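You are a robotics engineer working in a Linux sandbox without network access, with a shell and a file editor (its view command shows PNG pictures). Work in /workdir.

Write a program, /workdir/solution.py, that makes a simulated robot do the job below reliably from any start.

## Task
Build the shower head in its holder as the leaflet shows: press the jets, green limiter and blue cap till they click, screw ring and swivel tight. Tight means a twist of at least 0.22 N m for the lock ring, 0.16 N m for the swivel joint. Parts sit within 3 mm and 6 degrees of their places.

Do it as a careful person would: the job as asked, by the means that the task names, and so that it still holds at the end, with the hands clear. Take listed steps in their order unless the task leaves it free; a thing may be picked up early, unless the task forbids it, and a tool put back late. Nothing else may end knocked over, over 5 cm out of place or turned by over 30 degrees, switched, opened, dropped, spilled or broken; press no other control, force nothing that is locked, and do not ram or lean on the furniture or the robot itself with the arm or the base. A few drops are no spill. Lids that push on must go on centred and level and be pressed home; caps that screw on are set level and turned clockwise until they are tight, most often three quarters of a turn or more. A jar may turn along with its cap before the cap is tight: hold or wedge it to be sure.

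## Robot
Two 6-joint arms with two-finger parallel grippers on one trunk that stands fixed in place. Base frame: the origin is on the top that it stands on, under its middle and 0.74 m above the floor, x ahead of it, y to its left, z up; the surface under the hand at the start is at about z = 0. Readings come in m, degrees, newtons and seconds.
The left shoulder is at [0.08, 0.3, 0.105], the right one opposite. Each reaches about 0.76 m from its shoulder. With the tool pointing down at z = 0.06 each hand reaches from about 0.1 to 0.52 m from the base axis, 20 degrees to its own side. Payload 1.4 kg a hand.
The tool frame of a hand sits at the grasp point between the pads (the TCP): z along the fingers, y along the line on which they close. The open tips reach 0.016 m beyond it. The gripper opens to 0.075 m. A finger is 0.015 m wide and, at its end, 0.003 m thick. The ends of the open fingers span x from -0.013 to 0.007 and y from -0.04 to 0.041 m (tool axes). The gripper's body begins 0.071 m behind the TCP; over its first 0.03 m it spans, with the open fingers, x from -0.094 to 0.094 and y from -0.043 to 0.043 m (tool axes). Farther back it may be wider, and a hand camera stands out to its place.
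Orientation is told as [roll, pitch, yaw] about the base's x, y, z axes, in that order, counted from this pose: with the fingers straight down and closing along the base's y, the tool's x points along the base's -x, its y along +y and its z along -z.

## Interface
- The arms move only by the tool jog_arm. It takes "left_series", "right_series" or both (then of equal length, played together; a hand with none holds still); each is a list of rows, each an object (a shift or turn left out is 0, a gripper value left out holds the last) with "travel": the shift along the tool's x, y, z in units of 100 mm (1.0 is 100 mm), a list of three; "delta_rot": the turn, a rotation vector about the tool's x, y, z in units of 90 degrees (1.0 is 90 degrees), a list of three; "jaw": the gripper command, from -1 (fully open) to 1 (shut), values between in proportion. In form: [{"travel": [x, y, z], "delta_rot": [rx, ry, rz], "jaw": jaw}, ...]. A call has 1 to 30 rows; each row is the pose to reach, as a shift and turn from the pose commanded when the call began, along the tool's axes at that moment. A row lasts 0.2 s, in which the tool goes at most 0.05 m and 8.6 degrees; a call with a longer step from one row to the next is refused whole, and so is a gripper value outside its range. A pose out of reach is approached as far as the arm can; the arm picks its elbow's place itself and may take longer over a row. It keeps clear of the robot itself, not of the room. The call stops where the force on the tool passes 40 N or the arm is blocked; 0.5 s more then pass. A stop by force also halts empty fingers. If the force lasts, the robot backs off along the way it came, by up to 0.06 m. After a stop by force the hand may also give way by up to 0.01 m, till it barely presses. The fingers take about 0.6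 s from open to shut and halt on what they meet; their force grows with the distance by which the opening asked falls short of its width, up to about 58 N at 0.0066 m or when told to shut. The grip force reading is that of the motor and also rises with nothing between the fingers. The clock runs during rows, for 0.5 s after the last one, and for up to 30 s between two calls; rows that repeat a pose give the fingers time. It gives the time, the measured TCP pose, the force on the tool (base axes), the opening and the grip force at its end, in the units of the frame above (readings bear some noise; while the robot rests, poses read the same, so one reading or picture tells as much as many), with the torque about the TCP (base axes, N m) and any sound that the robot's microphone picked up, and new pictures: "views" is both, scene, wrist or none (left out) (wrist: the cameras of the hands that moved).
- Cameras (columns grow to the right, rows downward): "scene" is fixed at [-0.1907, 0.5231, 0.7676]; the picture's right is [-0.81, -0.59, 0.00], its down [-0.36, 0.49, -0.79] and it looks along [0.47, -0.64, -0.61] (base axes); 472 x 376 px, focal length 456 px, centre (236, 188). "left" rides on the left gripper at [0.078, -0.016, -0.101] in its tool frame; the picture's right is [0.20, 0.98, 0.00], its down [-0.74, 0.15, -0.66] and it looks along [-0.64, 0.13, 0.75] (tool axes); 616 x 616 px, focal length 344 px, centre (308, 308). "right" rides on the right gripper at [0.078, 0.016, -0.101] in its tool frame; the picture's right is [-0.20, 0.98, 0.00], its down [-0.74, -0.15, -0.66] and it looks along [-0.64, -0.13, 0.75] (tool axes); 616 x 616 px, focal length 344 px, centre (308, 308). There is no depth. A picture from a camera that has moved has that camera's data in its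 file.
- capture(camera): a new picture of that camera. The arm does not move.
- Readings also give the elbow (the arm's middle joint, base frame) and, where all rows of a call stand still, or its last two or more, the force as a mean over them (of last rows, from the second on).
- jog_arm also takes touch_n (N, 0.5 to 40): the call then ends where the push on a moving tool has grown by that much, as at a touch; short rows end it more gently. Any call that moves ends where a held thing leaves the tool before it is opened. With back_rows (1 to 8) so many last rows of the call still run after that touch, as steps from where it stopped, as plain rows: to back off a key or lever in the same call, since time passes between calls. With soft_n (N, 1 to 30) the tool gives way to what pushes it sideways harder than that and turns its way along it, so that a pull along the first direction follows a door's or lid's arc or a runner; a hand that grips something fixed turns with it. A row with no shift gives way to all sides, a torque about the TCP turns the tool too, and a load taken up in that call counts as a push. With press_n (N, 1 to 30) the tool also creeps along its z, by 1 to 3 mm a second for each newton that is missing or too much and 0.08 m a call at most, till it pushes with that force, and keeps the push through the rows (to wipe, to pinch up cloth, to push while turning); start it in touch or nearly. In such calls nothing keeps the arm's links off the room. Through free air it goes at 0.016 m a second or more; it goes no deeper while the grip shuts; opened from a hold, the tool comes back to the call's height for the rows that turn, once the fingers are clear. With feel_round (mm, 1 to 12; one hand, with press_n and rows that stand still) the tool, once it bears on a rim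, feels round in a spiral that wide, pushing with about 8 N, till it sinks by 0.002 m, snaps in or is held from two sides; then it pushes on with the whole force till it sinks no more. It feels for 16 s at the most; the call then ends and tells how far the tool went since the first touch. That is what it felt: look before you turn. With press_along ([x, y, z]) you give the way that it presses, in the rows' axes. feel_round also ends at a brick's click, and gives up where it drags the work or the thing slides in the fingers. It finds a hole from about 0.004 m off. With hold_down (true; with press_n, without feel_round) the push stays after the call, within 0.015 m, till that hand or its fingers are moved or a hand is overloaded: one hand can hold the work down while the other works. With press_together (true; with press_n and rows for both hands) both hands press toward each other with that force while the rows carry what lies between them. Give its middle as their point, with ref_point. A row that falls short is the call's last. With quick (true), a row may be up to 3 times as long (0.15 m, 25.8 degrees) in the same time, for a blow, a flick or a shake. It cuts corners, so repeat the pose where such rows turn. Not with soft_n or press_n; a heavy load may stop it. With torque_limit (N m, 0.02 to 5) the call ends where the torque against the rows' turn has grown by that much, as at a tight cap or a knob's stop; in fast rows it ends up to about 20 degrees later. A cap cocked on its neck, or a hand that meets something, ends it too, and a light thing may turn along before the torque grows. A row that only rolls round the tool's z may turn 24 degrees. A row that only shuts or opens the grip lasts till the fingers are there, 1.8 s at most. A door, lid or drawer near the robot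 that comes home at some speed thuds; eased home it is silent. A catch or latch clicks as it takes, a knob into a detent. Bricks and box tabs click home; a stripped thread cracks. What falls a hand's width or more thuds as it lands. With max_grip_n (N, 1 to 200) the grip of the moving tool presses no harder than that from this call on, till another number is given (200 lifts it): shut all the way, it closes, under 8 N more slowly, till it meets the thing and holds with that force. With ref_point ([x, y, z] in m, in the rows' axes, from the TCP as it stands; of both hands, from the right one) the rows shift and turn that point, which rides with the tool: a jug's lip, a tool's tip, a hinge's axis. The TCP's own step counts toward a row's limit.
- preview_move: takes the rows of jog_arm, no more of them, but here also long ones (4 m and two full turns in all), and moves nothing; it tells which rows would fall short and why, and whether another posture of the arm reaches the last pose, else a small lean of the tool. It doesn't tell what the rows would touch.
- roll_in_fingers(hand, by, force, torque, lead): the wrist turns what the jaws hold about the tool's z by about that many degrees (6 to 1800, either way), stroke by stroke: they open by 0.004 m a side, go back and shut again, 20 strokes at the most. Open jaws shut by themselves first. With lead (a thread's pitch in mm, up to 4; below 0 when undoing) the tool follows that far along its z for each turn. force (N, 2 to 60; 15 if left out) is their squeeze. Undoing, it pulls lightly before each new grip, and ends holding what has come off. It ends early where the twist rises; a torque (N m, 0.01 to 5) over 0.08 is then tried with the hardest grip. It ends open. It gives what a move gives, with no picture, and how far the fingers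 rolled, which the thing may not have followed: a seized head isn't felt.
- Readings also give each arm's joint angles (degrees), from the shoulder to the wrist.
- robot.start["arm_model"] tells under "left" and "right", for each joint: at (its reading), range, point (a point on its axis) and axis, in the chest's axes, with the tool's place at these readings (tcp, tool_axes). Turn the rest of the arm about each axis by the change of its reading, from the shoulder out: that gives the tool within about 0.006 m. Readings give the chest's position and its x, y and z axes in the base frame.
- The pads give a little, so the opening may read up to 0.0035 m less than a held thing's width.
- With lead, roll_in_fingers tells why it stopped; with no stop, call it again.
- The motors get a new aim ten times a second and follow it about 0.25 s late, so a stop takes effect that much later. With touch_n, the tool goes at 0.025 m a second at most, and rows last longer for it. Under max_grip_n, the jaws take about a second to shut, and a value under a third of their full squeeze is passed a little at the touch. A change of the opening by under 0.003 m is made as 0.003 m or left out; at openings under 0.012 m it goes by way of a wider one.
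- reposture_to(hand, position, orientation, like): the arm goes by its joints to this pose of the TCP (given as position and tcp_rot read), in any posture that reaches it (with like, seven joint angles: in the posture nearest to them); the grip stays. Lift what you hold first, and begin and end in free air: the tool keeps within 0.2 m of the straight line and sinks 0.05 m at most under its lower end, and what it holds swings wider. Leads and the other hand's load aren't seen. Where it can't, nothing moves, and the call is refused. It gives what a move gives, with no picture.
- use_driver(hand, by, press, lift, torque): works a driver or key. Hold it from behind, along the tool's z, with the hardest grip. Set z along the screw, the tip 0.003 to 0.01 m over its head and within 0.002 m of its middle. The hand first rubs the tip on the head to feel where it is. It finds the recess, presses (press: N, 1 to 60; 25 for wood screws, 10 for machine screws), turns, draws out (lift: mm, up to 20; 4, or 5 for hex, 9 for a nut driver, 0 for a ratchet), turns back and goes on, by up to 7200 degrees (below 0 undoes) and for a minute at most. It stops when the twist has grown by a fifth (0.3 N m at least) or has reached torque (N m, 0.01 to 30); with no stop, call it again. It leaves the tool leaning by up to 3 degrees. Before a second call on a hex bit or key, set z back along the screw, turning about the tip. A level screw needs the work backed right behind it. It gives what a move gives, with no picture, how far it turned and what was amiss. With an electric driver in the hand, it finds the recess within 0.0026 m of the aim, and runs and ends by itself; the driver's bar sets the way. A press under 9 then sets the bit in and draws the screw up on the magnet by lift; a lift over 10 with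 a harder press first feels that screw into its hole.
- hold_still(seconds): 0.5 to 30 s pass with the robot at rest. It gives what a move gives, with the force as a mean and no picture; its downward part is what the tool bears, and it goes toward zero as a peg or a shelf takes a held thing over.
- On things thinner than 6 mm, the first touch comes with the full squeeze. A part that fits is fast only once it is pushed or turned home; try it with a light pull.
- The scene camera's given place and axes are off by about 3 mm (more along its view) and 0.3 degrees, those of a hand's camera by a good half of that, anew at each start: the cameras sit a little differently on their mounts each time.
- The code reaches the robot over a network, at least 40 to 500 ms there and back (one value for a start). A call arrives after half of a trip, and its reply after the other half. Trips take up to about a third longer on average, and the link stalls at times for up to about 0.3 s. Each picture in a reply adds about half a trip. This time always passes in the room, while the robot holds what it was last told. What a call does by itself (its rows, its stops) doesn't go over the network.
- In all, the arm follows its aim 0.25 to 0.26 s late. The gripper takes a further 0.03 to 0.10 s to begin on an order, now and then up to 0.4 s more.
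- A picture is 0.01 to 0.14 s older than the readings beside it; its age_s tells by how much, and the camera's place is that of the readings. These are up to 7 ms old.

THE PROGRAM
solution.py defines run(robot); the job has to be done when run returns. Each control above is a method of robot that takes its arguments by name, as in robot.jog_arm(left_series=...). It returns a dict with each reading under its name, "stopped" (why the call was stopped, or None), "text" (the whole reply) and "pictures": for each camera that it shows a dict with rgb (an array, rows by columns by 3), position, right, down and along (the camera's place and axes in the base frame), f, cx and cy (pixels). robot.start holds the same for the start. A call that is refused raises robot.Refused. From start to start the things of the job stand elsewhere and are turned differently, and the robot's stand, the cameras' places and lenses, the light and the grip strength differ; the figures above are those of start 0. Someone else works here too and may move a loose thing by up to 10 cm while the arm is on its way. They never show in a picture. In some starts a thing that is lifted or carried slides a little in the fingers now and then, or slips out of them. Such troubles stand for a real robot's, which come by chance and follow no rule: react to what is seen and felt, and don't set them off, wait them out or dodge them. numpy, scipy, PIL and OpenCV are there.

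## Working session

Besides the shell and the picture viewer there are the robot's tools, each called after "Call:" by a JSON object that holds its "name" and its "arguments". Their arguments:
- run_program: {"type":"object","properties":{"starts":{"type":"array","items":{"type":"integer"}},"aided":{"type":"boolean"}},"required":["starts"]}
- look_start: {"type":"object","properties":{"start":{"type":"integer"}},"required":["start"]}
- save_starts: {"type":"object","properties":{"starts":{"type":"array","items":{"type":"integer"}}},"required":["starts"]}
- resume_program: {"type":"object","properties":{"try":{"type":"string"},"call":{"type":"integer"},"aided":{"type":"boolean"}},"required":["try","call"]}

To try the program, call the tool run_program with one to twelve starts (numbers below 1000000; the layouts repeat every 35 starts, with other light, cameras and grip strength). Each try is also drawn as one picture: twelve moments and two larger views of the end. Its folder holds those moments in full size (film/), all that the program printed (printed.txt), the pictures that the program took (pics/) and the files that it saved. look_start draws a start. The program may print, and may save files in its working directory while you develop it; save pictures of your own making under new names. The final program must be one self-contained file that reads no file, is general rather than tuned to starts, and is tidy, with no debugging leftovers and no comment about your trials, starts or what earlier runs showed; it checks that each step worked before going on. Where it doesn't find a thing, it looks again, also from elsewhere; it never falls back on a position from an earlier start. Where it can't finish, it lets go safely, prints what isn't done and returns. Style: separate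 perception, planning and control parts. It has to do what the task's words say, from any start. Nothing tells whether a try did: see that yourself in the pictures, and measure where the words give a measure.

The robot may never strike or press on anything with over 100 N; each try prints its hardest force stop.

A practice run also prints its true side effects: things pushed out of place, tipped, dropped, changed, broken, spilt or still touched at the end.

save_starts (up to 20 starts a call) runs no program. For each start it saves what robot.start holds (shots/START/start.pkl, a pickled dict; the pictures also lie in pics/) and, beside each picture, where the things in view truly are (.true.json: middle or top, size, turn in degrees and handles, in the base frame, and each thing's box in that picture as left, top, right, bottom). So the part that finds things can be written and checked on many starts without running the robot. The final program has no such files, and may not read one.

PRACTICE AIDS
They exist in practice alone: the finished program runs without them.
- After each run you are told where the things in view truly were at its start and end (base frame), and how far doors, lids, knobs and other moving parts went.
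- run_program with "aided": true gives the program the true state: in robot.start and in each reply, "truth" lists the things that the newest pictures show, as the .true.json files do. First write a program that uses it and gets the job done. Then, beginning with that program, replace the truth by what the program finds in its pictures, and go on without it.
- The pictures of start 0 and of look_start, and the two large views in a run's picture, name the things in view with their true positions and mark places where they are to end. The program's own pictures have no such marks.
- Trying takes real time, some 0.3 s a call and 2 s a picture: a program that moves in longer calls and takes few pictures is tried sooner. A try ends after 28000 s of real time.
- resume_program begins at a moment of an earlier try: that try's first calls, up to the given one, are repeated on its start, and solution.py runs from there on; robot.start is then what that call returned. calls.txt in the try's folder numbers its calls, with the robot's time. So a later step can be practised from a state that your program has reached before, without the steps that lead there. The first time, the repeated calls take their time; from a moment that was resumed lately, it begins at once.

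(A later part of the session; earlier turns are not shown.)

View /workdir/tmp/a.png

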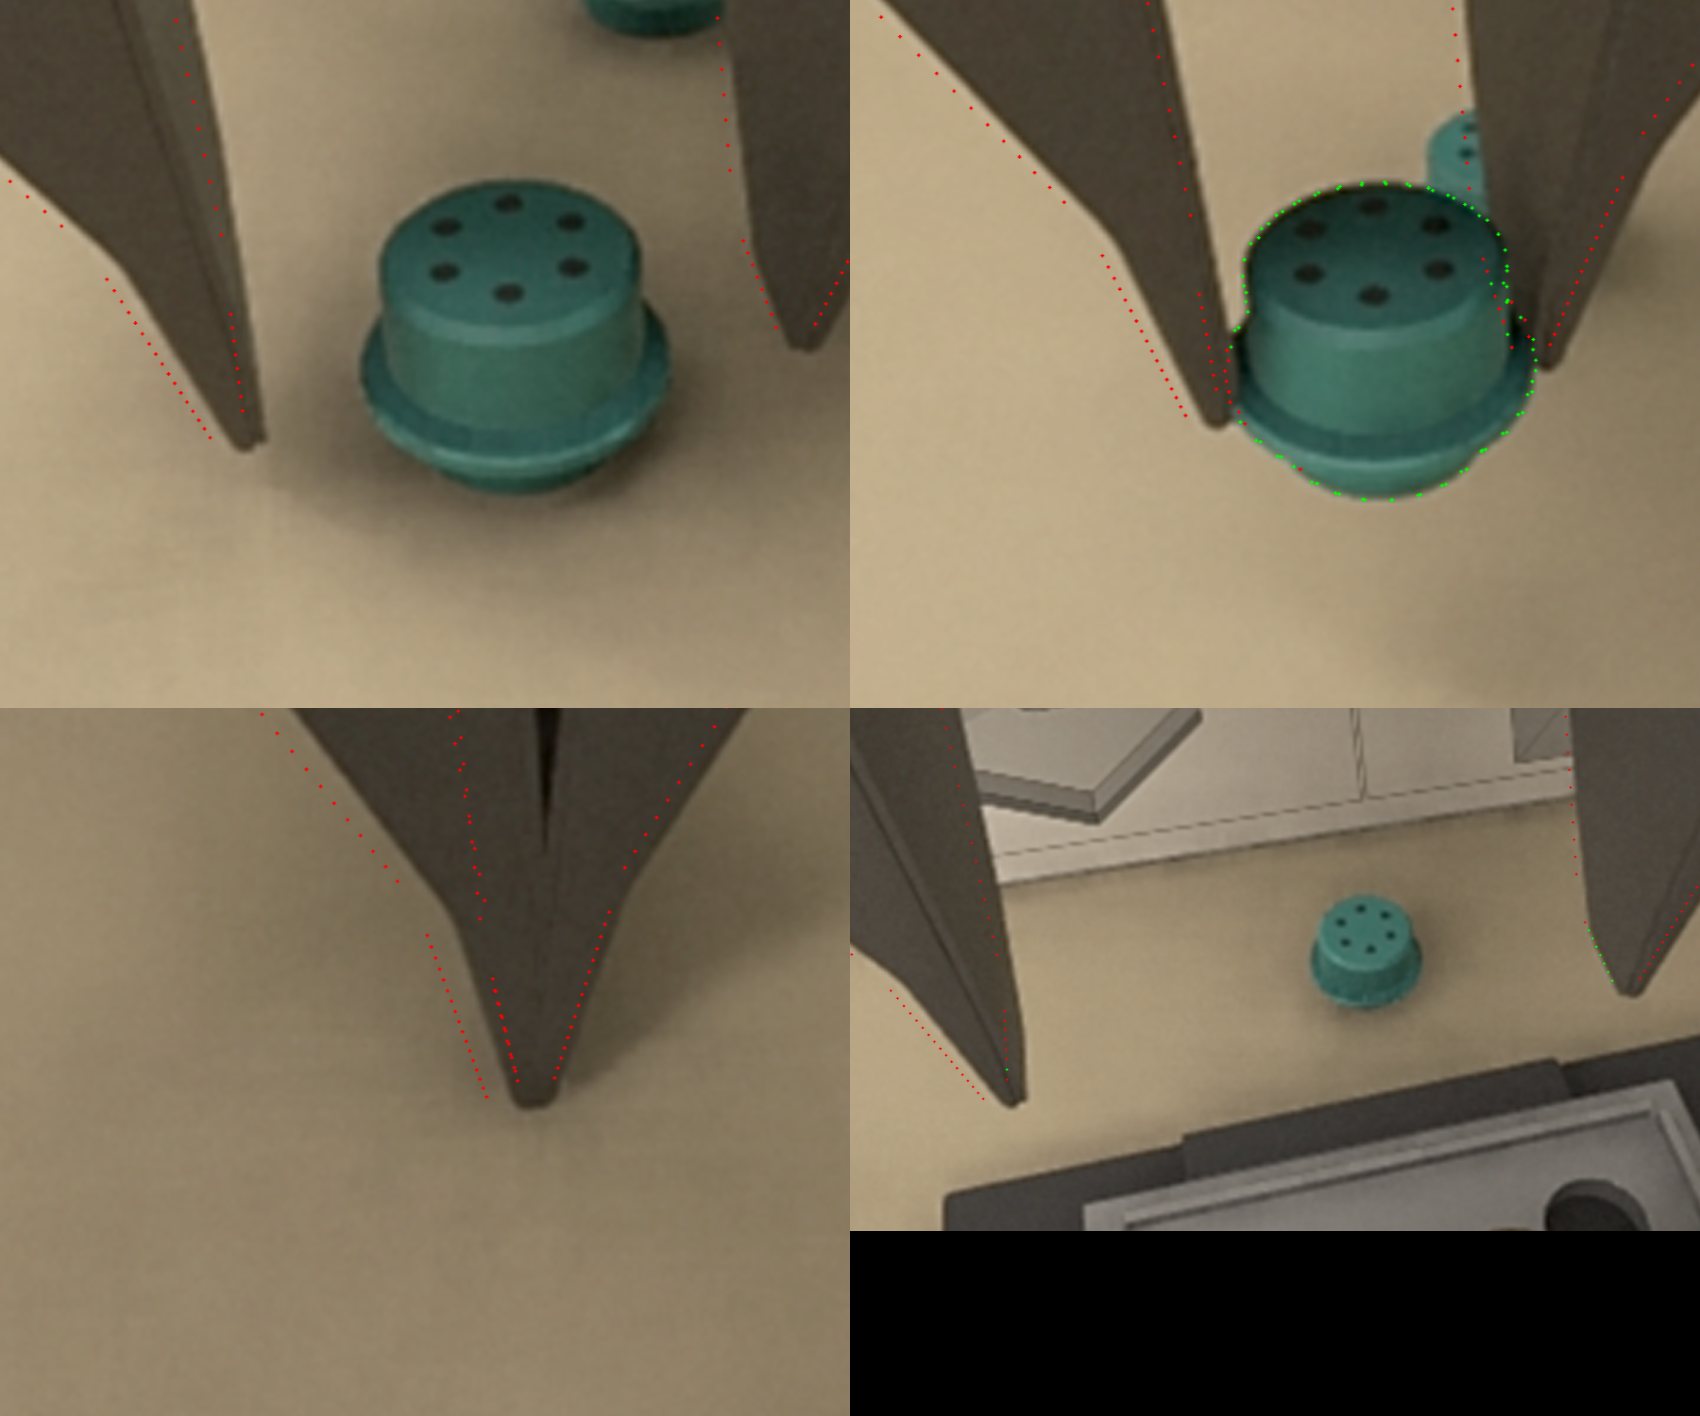

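```bash
cd /workdir; ls; wc -l src/* dev/*; cat src/a_geometry.py src/b_models.py
```

```text
dev
pics
runs
shots
solution.py
src
start0
tmp
    175 src/a_geometry.py
    153 src/b_models.py
    130 src/c_vision.py
    103 src/d_calibration.py
    118 src/f_space.py
    112 src/h_arm.py
      0 dev/__pycache__
     83 dev/ctl.py
     54 dev/dims.py
     34 dev/errfit.py
     41 dev/finger_fit.py
     15 dev/hand_view.py
     98 dev/harness.py
     48 dev/holder_fit.py
     38 dev/kin.py
      1 dev/last.sh
     48 dev/lib.py
     18 dev/mont.py
     19 dev/pnp_all.py
     19 dev/stiff.py
    156 dev/vis.py
     12 dev/zoom.py
   1475 total
"""Builds the shower head in its holder, in the order that the leaflet shows.

The file has four parts: geometry and models, perception, planning, control.
Lengths are in metres, joint angles in degrees, poses are 4 x 4 matrices.
"""
import itertools
import math
from collections import namedtuple

import cv2
import numpy as np

MM = 1e-3
X, Y, UP = np.eye(3)


class Trouble(Exception):
    """A step did not work out."""


# =============================================================================
# Geometry
# =============================================================================

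def length(vector):
    return float(np.linalg.norm(vector))


def unit(vector):
    return np.asarray(vector, float) / max(length(vector), 1e-12)


def angle_between(one, other):
    return math.degrees(math.acos(np.clip(unit(one) @ unit(other), -1, 1)))


def bearing(vector):
    return math.degrees(math.atan2(vector[1], vector[0]))


def wrapped(degrees, period=360.0):
    return (degrees + period / 2) % period - period / 2


def frame(turn=np.eye(3), place=(0, 0, 0)):
    pose = np.eye(4)
    pose[:3, :3], pose[:3, 3] = turn, place
    return pose


def shift(vector):
    return frame(place=vector)


def about(axis, degrees, through=(0, 0, 0)):
    """The turn about a line."""
    turn = cv2.Rodrigues(unit(axis) * math.radians(degrees))[0]
    return frame(turn, through - turn @ through)


def inverse(pose):
    return frame(pose[:3, :3].T, -pose[:3, :3].T @ pose[:3, 3])


def carry(pose, points):
    return np.asarray(points) @ pose[:3, :3].T + pose[:3, 3]


def twist(six):
    """The pose given by a shift and a rotation vector."""
    return frame(cv2.Rodrigues(np.array(six[3:], float))[0], six[:3])


def untwist(pose):
    return np.r_[pose[:3, 3], cv2.Rodrigues(pose[:3, :3])[0].ravel()]


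def turning(one, other, through=(0, 0, 0)):
    """The shortest turn that takes one direction into the other."""
    axis = np.cross(one, other)
    return about(axis if length(axis) > 1e-9 else X, angle_between(one, other), through)


def between(one, other, share):
    return one @ twist(untwist(inverse(one) @ other) * share)


POINTING_DOWN = frame(np.diag([-1.0, 1.0, -1.0]))


def hand_turn(yaw, lean):
    """Fingers down, then leant forward about the line on which they close."""
    return about(UP, yaw) @ about(Y, -lean) @ POINTING_DOWN


def pose_from_reading(position, angles):
    roll, pitch, yaw = angles
    return shift(position) @ about(UP, yaw) @ about(Y, pitch) @ about(X, roll) @ POINTING_DOWN


def reading_from_pose(pose):
    turn = (pose @ POINTING_DOWN)[:3, :3]
    angles = math.atan2(turn[2, 1], turn[2, 2]), -math.asin(np.clip(turn[2, 0], -1, 1)), bearing(turn[:, 0])
    return pose[:3, 3].tolist(), [math.degrees(angles[0]), math.degrees(angles[1]), angles[2]]


class Linkage:
    """The ideal six-joint arm that the robot's readings stand for."""

    LOW = np.array([-148.0, -88, 2, -88, 2, -118])
    HIGH = np.array([173.0, 118, 175, 88, 178, 118])
    SHOULDER, UPPER, FORE, CRANK, WRIST, HAND, ASIDE = 0.02, 0.264, 0.2523, 13.76, 0.0764, 0.1639, 0.044

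    def __init__(self, side):
        self.sign = 1 if side == "right" else -1
        self.root = np.array([0.06, -0.3 * self.sign, 0.105])

    def chain(self, joints):
        """A point on each joint's axis, the axes, and the tool's pose."""
        swing, upper, fore, wrist, tilt, roll = np.radians(joints)
        out = np.array([math.cos(swing), self.sign * math.sin(swing), 0])
        across = np.array([-out[1], out[0], 0])

        def along(angle):
            return out * math.sin(angle) + UP * math.cos(angle)

        pitch = upper + fore + wrist
        shoulder = self.root + self.SHOULDER * out
        elbow = shoulder + self.UPPER * along(upper)
        knuckle = elbow + self.FORE * along(upper + fore - math.radians(self.CRANK))
        centre = knuckle + self.WRIST * along(pitch)
        hinge = along(pitch + math.pi / 2)
        tilt, roll = self.sign * (tilt - math.pi / 2), self.sign * roll
        z = along(pitch) * math.cos(tilt) - across * math.sin(tilt)
        side = across * math.cos(tilt) + along(pitch) * math.sin(tilt)
        x = hinge * math.cos(roll) + side * math.sin(roll)
        y = side * math.cos(roll) - hinge * math.sin(roll)
        points = np.array([self.root, shoulder, elbow, knuckle, centre, centre])
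        axes = np.array([self.sign * UP, across, across, across, self.sign * hinge, self.sign * z])
        return points, axes, frame(np.array([x, y, z]).T, centre + self.HAND * z + self.ASIDE * x)

    def pose(self, joints):
        return self.chain(joints)[2]

    def jacobian(self, joints, point):
        """How a point of the hand shifts and turns for a radian of each joint."""
        points, axes, _ = self.chain(joints)
        return np.hstack([np.cross(axes, point - points), axes]).T

    def solve(self, pose):
        """The joints for a tool pose, or None if it is too far."""
        x, y, z = pose[:3, :3].T
        centre = pose[:3, 3] - self.HAND * z - self.ASIDE * x - self.root
        swing = math.atan2(centre[1], centre[0])
        out = np.array([math.cos(swing), math.sin(swing), 0])
        tilt = math.asin(min(1, max(-1, z[0] * out[1] - z[1] * out[0])))
        pitch = math.atan2(z @ out, z[2]) % math.tau
        hinge = out * math.cos(pitch) - UP * math.sin(pitch)
        roll = math.atan2(-(y @ hinge), x @ hinge)
        far = centre @ out - self.SHOULDER - self.WRIST * math.sin(pitch)
        high = centre[2] - self.WRIST * math.cos(pitch)
        cosine = (far ** 2 + high ** 2 - self.UPPER ** 2 - self.FORE ** 2) / (2 * self.UPPER * self.FORE)
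        if abs(cosine) > 1:
            return None
        bend = math.acos(cosine)
        upper = math.atan2(far, high) - math.atan2(self.FORE * math.sin(bend), self.UPPER + self.FORE * cosine)
        fore = bend + math.radians(self.CRANK)
        return np.degrees([self.sign * swing, upper, fore, pitch - upper - fore,
                           math.pi / 2 + self.sign * tilt, self.sign * roll])

    def room(self, joints):
        """Degrees to the nearest joint limit or to the stretched elbow."""
        if joints is None:
            return -math.inf
        return min((joints - self.LOW).min(), (self.HIGH - joints).min(), (joints[2] - self.CRANK) / 4)
# =============================================================================
# Models: the shapes of the holder, the parts and the fingers (given in mm)
# =============================================================================

# Points on edges, each with the edge's direction and the way out of the surface.
# contrast: +1 if the outside is brighter, -1 if darker, 0 if it can be either.
# rim: the point counts only where it lies on the body's outline.
Edges = namedtuple("Edges", "points tangents outwards contrast rim")


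def edges_at(points, tangents, outwards, contrast, rim):
    count = len(points)
    return Edges(points * MM, np.broadcast_to(tangents, (count, 3)), np.broadcast_to(outwards, (count, 3)),
                 np.full(count, contrast), np.full(count, rim))


def joined(edge_sets):
    return Edges(*map(np.concatenate, zip(*edge_sets)))


def spokes(angles):
    return np.c_[np.cos(angles), np.sin(angles), np.zeros(len(angles))]


def circle(radius, height, centre=(0, 0), contrast=0, rim=False):
    count = 8 * round(1 + radius / 4)
    out = spokes((np.arange(count) + 0.5) * math.tau / count)
    return edges_at(out * radius + (*centre, height), np.cross(UP, out), out, contrast, rim)


def line(start, end, outward, contrast=0, rim=False, count=24):
    start, way = np.array(start, float), np.subtract(end, start)
    shares = np.linspace(0.07, 0.93, count)[:, None]
    return edges_at(start + shares * way, unit(way), np.array(outward, float), contrast, rim)


def corners(half_x, half_y, height):
    return np.array([(half_x, half_y, height), (-half_x, half_y, height),
                     (-half_x, -half_y, height), (half_x, -half_y, height)], float)


def rectangle(half_x, half_y, height, contrast=0, rim=False):
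    ends = corners(half_x, half_y, height)
    return joined(line(a, b, np.cross(unit(b - a), UP), contrast, rim) for a, b in zip(ends, np.roll(ends, -1, 0)))


def cone(low, high, sides=24):
    """The half-spaces of a convex solid, from (distance to the faces, height) below and above."""
    slope = (high[0] - low[0]) / (high[1] - low[1])
    norm = math.hypot(1, slope)
    normals = (spokes(np.arange(sides) * math.tau / sides) - slope * UP) / norm
    limits = np.r_[np.full(sides, (low[0] - slope * low[1]) / norm), high[1], -low[1]]
    return np.vstack([normals, UP, -UP]), limits * MM


def block(half_x, half_y, bottom, top):
    return np.vstack([np.eye(3), -np.eye(3)]), np.array([half_x, half_y, top, half_x, half_y, -bottom]) * MM


class Body:
    """A shape as a camera sees it: fixed edges, a turned profile, and solids that hide things."""

    def __init__(self, edges=(), solids=(), profile=()):
        self.profile = np.array(profile, float).reshape(-1, 2)
        self.flanks = [(a, b) for a, b in zip(self.profile, self.profile[1:]) if b[1] > a[1]]
        self.edges = joined([*edges, *(circle(r, z, rim=True) for r, z in self.profile)])
        self.solids = [*solids, *(cone(a * (0.99, 1), b * (0.99, 1)) for a, b in self.flanks)]

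    def outline(self, eye):
        """The edges with the limbs of the round flanks, seen from a point in the body's frame."""
        found = [self.edges]
        for low, high in self.flanks:
            slope = (high[0] - low[0]) / (high[1] - low[1])
            cosine = (low[0] + slope * (eye[2] / MM - low[1])) / max(length(eye[:2]) / MM, 1e-6)
            count = round((high[1] - low[1]) / 1.6)
            if abs(cosine) < 0.98 and count > 1:
                for out in spokes(math.atan2(eye[1], eye[0]) + math.acos(cosine) * np.array([1, -1])):
                    found.append(line(out * low[0] + UP * low[1], out * high[0] + UP * high[1], out, 0, True, count))
        return joined(found)

    def hides(self, eye, points, margin=0.0):
        """Whether the body lies on the way from the eye to each point."""
        hidden = np.zeros(len(points), bool)
        for normals, limits in self.solids:
            slack, rate = limits + margin - points @ normals.T, (eye - points) @ normals.T
            share = slack / np.where(np.abs(rate) < 1e-12, 1e-12, rate)
            hidden |= np.where(rate < 0, share, 0).max(1).clip(0) < np.where(rate >= 0, share, 1).min(1).clip(max=1)
        return hidden


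def holder_body(bare=True):
    """The holder with the face plate; a bare plate still shows its holes and the foot of its stem."""
    edges = [circle(4, 13.4, corner[:2], -1) for corner in corners(55, 82, 0)]
    edges += [rectangle(73.7, 89.7, 10.5, 1, rim=True)]
    solids = [block(73.7, 89.7, 0, 10.5), block(60, 60, 10.5, 20), block(72, 40, 10.5, 17), block(40, 72, 10.5, 17),
              cone((13.7, 20), (13.7, 33.6)), cone((9.9, 33.6), (9.9, 93))]
    if bare:
        edges += [circle(9.76, 20, corner[:2], 1) for corner in corners(34, 34, 0)]
        edges += [rectangle(60, 60, 20, -1), circle(13.85, 20), circle(6.3, 94), circle(9.15, 94)]
    return Body(edges, solids)


def finger_point(side, width, finger, x, out, z):
    """A point of a finger (+1 or -1), counted outward from its inner face, in the tool's frame."""
    return np.array([x, finger * (1 if side == "right" else -1) * (width / MM / 2 + out), z])


FINGER_LINES = {
    1: [((6.2, 2.6, 16.7), (6.05, 7.4, -9.5), 1), ((6.05, 7.7, -11.3), (5.6, 24.9, -51.4), 1),
        ((-7.4, -0.35, 11.9), (-44, 2.1, -27.4), -1), ((-6, 0.1, 14.2), (5.1, 0.1, 14.7), -1)],
    -1: [((5.6, 2.7, 16.45), (5.8, 6.9, -8.3), 1), ((5.9, 6.4, -8.9), (6.3, 21.9, -47.2), 1),
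         ((-7.2, -0.45, 14.3), (-44, 1.5, -27.7), -1), ((-6, 0.05, 16), (5.1, 0.1, 16.2), -1)]}
FINGER_PIECES = [
    [(6, 0, 16.3), (-6, 0, 16.3), (6, 2.8, 16.3), (6, 7.4, -10), (6, 0, -10), (-29, 0, -10)],
    [(6, 7.4, -10), (6, 0, -10), (-29, 0, -10), (6, 26, -52), (6, 26, -69), (6, 0, -69), (-84, 2, -69)]]


def fingers_body(side, width):
    return Body([line(finger_point(side, width, finger, *start), finger_point(side, width, finger, *end),
                      finger_point(side, 0, finger, 0, out, 0), 1, count=8 + round(abs(end[2] - start[2]) / 3))
                 for finger, lines in FINGER_LINES.items() for start, end, out in lines])


def shell_body():
    eaves, neck = corners(60, 60, 15.5), corners(12.5, 12.5, 37)
    ridges = [line(low, high, unit(np.cross(low, UP))) for low, high in zip(eaves, neck)]
    return Body([circle(10.65, 47.8), circle(18.7, 47.8), rectangle(60, 60, 15.5), rectangle(60, 60, 0, rim=True), *ridges],
                [block(59.8, 59.8, 0, 15.5), cone((59.8, 15.5), (12.3, 37), 4)], [(18.9, 35), (18.9, 47.3)])


class Kind:
    """A sort of part. Its frame is at the middle of its foot; it is gripped from above on a round
    band of the given radius, with the fingertips at the given height."""

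    def __init__(self, name, body, grip_radius, tip_height):
        self.name, self.body = name, body
        self.grip_width, self.tip_height = 2 * grip_radius * MM, tip_height * MM
        self.height, self.radius = body.edges.points[:, 2].max(), np.hypot(*body.edges.points[:, :2].T).max()


JET = Kind("jet", Body(profile=[(8.9, 0), (9.5, 0.7), (9.5, 7), (13.1, 7), (13.5, 7.4), (13.5, 8.6), (13.1, 9),
                                (11, 9), (11, 19), (10.2, 19.8)]), 11, 12)
SPREADER = Kind("spreader", Body([circle(10.7, 14, contrast=1), circle(16, 14), circle(16, 3.3)],
                                 profile=[(40, 0), (40, 2.8), (16, 3.3), (16, 14)]), 16, 5.5)
SHELL = Kind("shell", shell_body(), 19, 38)
RING = Kind("lock ring", Body([circle(10.7, 12)], profile=[(17.7, 0), (18.2, 0.7), (18.2, 11.3), (17.7, 12)]), 18, 2.2)
LIMITER = Kind("limiter", Body([circle(2.75, 16, contrast=1)],
                               profile=[(5.4, 0), (6, 0.8), (6, 6.7), (8.7, 6.7), (8.7, 15), (7.7, 16)]), 8.7, 8)
SWIVEL = Kind("swivel", Body([circle(11, 0), circle(8.1, 54), circle(15.6, 0), circle(14.4, 54)],
                             profile=[(16, 0.4), (16, 23.7), (14, 24), (13, 28), (12.4, 32.5), (9.5, 38), (9.5, 40),
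                                      (14.9, 40.5), (14.9, 53.5)]), 15, 42)
FILTER = Kind("filter", Body([circle(5.35, 21)], profile=[(7.1, 0), (7.7, 1), (7.7, 20), (6.9, 21)]), 7.7, 13)
CAP = Kind("cap", Body(profile=[(17.9, 0), (18, 17), (17.6, 17.7)]), 18, 6)wc: dev/__pycache__: Is a directory
```

```bash
cd /workdir; cat src/c_vision.py src/d_calibration.py
```

```text
# =============================================================================
# Perception: pictures, and fitting the models' edges to them
# =============================================================================

class Picture:
    def __init__(self, data):
        self.rgb = np.ascontiguousarray(data["rgb"]).astype(np.float32) / 255
        self.lab = cv2.cvtColor(self.rgb, cv2.COLOR_RGB2Lab)
        self.size = np.array(self.rgb.shape[1::-1])
        self.focal, self.centre = float(data["f"]), np.array([data["cx"], data["cy"]]) - 0.5
        left, _, right = np.linalg.svd(np.array([data["right"], data["down"], data["along"]]).T)
        self.told = frame(left @ right, data["position"])
        self.covered = np.zeros(self.rgb.shape[:2], bool)

    def pixels(self, points):
        """Where points of the camera's frame show."""
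        return points[..., :2] / np.maximum(points[..., 2:], 1e-3) * self.focal + self.centre

    def rays(self, pixels):
        flat = (np.asarray(pixels, float) - self.centre) / self.focal
        return np.concatenate([flat, np.ones(flat.shape[:-1] + (1,))], -1)

    def shows(self, points):
        """Whether points of the camera's frame are in the picture and clear of the gripper."""
        pixels = self.pixels(points)
        inside = (points[:, 2] > 0.02) & (pixels > 3).all(1) & (pixels < self.size - 4).all(1)
        columns, rows = np.rint(pixels[inside]).astype(int).T
        inside[inside] = ~self.covered[rows, columns]
        return inside


def sampled(image, pixels):
    pixels = pixels.astype(np.float32)
    return cv2.remap(image, pixels[..., 0], pixels[..., 1], cv2.INTER_LINEAR, borderMode=cv2.BORDER_REPLICATE)


class Trace:
    """The visible edge points of a body in a picture; pose takes the body to the camera's frame."""

    def __init__(self, picture, body, pose, screens=()):
        eye = inverse(pose)[:3, 3]
        edges = body.outline(eye)
        points = carry(pose, edges.points)
        pixels = picture.pixels(points)
        along = picture.pixels(carry(pose, edges.points + 1e-4 * edges.tangents)) - pixels
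        out = picture.pixels(carry(pose, edges.points + 1e-4 * edges.outwards)) - pixels
        normals = along[:, ::-1] * (1, -1) / (np.linalg.norm(along, axis=1, keepdims=True) + 1e-12)
        normals *= np.where((normals * out).sum(1) < 0, -1, 1)[:, None]
        seen = picture.shows(points)
        seen[seen] = ~body.hides(eye, edges.points[seen], -0.15 * MM)
        rims = seen & edges.rim
        beside = pixels[rims] + normals[rims] * (0.25 * MM * picture.focal / points[rims, 2:])
        seen[rims] = ~body.hides(eye, carry(inverse(pose), picture.rays(beside) * (points[rims, 2:] + 0.2)))
        for screen, screen_pose in screens:
            back = inverse(screen_pose)
            seen[seen] = ~screen.hides(back[:3, 3], carry(back, points[seen]), 0.7 * MM)
        self.picture, self.pose, self.count, self.index = picture, pose, int(seen.sum()), np.flatnonzero(seen)
        self.own, self.points, self.pixels = edges.points[seen], points[seen], pixels[seen]
        self.normals, self.contrast, self.rim = normals[seen], edges.contrast[seen], edges.rim[seen]

    def strength(self, reach):
        """How much the picture changes at each half-pixel step across each edge point."""
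        steps = np.arange(-reach - 1, reach + 1.01, 0.5)
        across = self.pixels[:, None] + steps[:, None] * self.normals[:, None]
        along = self.normals[:, None, ::-1] * (1, -1)
        colours = sum(sampled(self.picture.lab, across + k * along) for k in (-1, 0, 1)) / 3
        change = (colours[:, 3:-1] - colours[:, 1:-3]) / 2 + (colours[:, 4:] - colours[:, :-4]) / 4
        signed = np.maximum(change[..., 0] * self.contrast[:, None], 0)
        return steps[2:-2], np.where(self.contrast[:, None], signed, np.linalg.norm(change * (1, 1.3, 1.3), axis=2))

    def offsets(self, reach):
        """How far out of each point the picture's edge lies, and how clear it is (0 to 1)."""
        steps, strength = self.strength(reach)
        inner = strength[:, 1:-1]
        peaks = (inner >= strength[:, :-2]) & (inner > strength[:, 2:])
        scores = peaks * np.sqrt(inner) * np.exp(-(steps[1:-1] / reach) ** 2)
        best = scores.argmax(1) + 1
        before, top, after = (strength[np.arange(self.count), best + k] for k in (-1, 0, 1))
        fine = np.clip((before - after) / 2 / np.minimum(before - 2 * top + after, -1e-6), -0.5, 0.5)
        return steps[best] + fine / 2, (scores.max(1) > 0) * top ** 2 / (top ** 2 + 9)

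    def jacobian(self):
        """How far each point moves across its edge when the body shifts and turns in its own frame."""
        depth = self.points[:, 2:]
        inward = -(self.normals * self.points[:, :2]).sum(1, keepdims=True) / depth
        slope = np.hstack([self.normals, inward]) * self.picture.focal / depth @ self.pose[:3, :3]
        return np.hstack([slope, np.cross(self.own, slope)])


# pose: body to camera; quality: the share of edge points that agree; information: from the picture alone.
Match = namedtuple("Match", "pose quality count information")


def leeway(millimetres, degrees):
    """The information of a guess that may be off by so much along and about the three axes."""
    spread = np.r_[np.broadcast_to(millimetres, 3) * MM, np.radians(np.broadcast_to(degrees, 3))]
    return np.diag(spread ** -2.0)


def fit_edges(picture, body, guess, prior, reaches=(6, 4, 2.5, 2), screens=()):
    """Moves a guessed pose till the body's edges lie on those of the picture."""
    pose = guess
    for reach in reaches:
        trace = Trace(picture, body, pose, screens)
        if trace.count < 8:
            return Match(pose, 0.0, trace.count, np.zeros((6, 6)))
        (offsets, clarity), slopes = trace.offsets(reach), trace.jacobian()
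        pull, step = prior @ untwist(inverse(guess) @ pose), np.zeros(6)
        for scale in np.geomspace(reach * 0.7, max(reach * 0.15, 0.45), 7):
            weights = clarity / (1 + ((offsets - slopes @ step) / scale) ** 2) ** 2 / max(scale, 0.8) ** 2
            information = slopes.T @ (slopes * weights[:, None])
            step = np.linalg.solve(information + prior, slopes.T @ (weights * offsets) - pull)
        pose = pose @ twist(step)
    agree = np.abs(offsets - slopes @ step) < 0.9
    return Match(pose, float((clarity * agree).mean()), trace.count, information)


def slide_onto_edges(picture, body, guess, span, screens=()):
    """The guess, shifted across the picture by up to span pixels to where most edges agree."""
    trace = Trace(picture, body, guess, screens)
    if trace.count < 8:
        return guess
    steps, strength = trace.strength(span * 1.42 + 2)
    strength = cv2.GaussianBlur(strength / (strength + 5), (0, 0), sigmaX=min(1 + span / 12, 3), sigmaY=0.01)
    ticks = np.linspace(-span, span, min(2 * round(span) + 1, 51))
    moves = np.stack(np.meshgrid(ticks, ticks), -1).reshape(-1, 2)
    cells = np.rint((moves @ trace.normals.T - steps[0]) * 2).astype(int)
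    best = moves[strength[np.arange(trace.count), cells].sum(1).argmax()]
    middle = trace.pixels.mean(0)
    return turning(picture.rays(middle), picture.rays(middle + best)) @ guess
# =============================================================================
# Perception: where a hand and its camera truly are
# =============================================================================

def cover_gripper(picture, side, width, mount):
    """Marks the pixels that show the gripper; mount is the camera's pose in the tool's frame."""
    mask = np.zeros(picture.covered.shape, np.uint8)
    for finger, piece in itertools.product((1, -1), FINGER_PIECES):
        points = np.array([finger_point(side, width, finger, *point) for point in piece]) * MM
        hull = cv2.convexHull(np.rint(picture.pixels(carry(inverse(mount), points))).astype(np.int32))
        cv2.fillConvexPoly(mask, hull, 1)
    palm = np.array([(-94, -60, -67), (-94, 60, -67), (8, 60, -67), (8, -60, -67), (20, -60, -130), (20, 60, -130)])
    cv2.fillConvexPoly(mask, cv2.convexHull(np.rint(picture.pixels(carry(inverse(mount), palm * MM))).astype(np.int32)), 1)
    picture.covered = cv2.dilate(mask, np.ones((5, 5), np.uint8)) > 0


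def measure_mount(side, shots, told):
    """The camera's pose in the tool's frame, from pictures of the fingers at several openings."""
    reaches = (14, 10, 6, 4, 2.5, 2)
    matches = [fit_edges(picture, fingers_body(side, width), inverse(told), leeway(2, 0.17), reaches)
               for picture, width in shots]
    errors = [untwist(told @ match.pose) for match in matches if match.quality > 0.5]
    return twist(-np.median(errors, axis=0)) @ told if errors else told


class Calibration:
    """Learns from views of the holder how an arm differs from its readings.

    The values are the joints' zero errors, their sag, and errors of the arm's stand and of its tool.
    """

    USUAL = np.radians(np.r_[np.zeros(6), 0.3, 0.0, 0.35, np.zeros(12)])
    SPREAD = np.r_[np.radians([1, 1.2, 1.2, 3.5, 3.5, 3.5, 0.25, 0.4, 0.3]),
                   0.02, 0.02, 0.007, np.radians([0.7, 1, 3]), 0.002, 0.002, 0.002, np.radians([0.25, 0.25, 0.25])]
    VIEW_ERROR = np.linalg.inv(leeway(0.4, 0.15))

    def __init__(self, linkage, mount):
        self.linkage, self.mount = linkage, mount
        self.views = []
        self.adopt(self.USUAL, np.diag(self.SPREAD ** 2))

    def adopt(self, values, covariance):
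        self.values, self.covariance = values, covariance
        self.stand = shift(self.linkage.root) @ twist(values[9:15]) @ shift(-self.linkage.root)
        self.tool = twist(values[15:21])

    @staticmethod
    def loads(joints):
        """The weight that bears on each joint, in units of its own."""
        upper, fore, wrist = np.sin(np.radians(np.cumsum(joints[1:4]) - (0, Linkage.CRANK, 0)))
        loads = np.zeros((6, 3))
        loads[1:4] = np.diag([upper + 0.6 * fore + 0.15 * wrist, 0.6 * fore + 0.15 * wrist, wrist])
        return loads

    def errors(self, joints):
        return np.degrees(self.values[:6] + self.loads(joints) @ self.values[6:9])

    def pose(self, joints):
        """The tool's true pose."""
        return self.stand @ self.linkage.pose(joints + self.errors(joints)) @ self.tool

    def camera(self, joints):
        return self.pose(joints) @ self.mount

    def solve(self, pose):
        """The joint readings at which the tool truly has this pose."""
        true = self.linkage.solve(inverse(self.stand) @ pose @ inverse(self.tool))
        return None if true is None else true - self.errors(true - np.degrees(self.values[:6]))

    def slopes(self, joints, thing):
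        """How a thing seen from these joints seems to move, in its own frame, with each value."""
        points, axes, _ = self.linkage.chain(joints + self.errors(joints))
        tool = self.pose(joints)

        def turns(points, axes):
            return np.hstack([np.cross(axes, thing[:3, 3] - points) @ thing[:3, :3], axes @ thing[:3, :3]]).T

        def shifts(axes):
            return np.hstack([axes @ thing[:3, :3], np.zeros((3, 3))]).T

        of_joints = turns(carry(self.stand, points), axes @ self.stand[:3, :3].T)
        return np.hstack([of_joints, of_joints @ self.loads(joints), shifts(np.eye(3)),
                          turns(self.linkage.root, np.eye(3)), shifts(tool[:3, :3].T),
                          turns(tool[:3, 3], tool[:3, :3].T)])

    def doubt(self, joints, thing):
        """The covariance with which a thing of known pose is foreseen in the picture."""
        slopes = self.slopes(joints, thing)
        return slopes @ self.covariance @ slopes.T + self.VIEW_ERROR

    def learn(self, joints, match, thing):
        weight = match.information @ np.linalg.inv(np.eye(6) + self.VIEW_ERROR @ match.information)
        self.views.append((joints, match.pose, thing, weight))
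        for _ in range(3 if len(self.views) < 8 else 1):
            total = np.diag(self.SPREAD ** -2.0)
            pull = total @ (self.USUAL - self.values)
            for joints, seen, thing, weight in self.views:
                miss = untwist(inverse(thing) @ self.camera(joints) @ seen)
                slopes = self.slopes(joints, thing)
                trust = 1 if len(self.views) < 6 or seen is match.pose else 1 / math.sqrt(1 + miss @ weight @ miss / 20)
                total += trust * slopes.T @ weight @ slopes
                pull -= trust * slopes.T @ weight @ miss
            self.adopt(self.values + np.linalg.solve(total, pull), np.linalg.inv(total))
```

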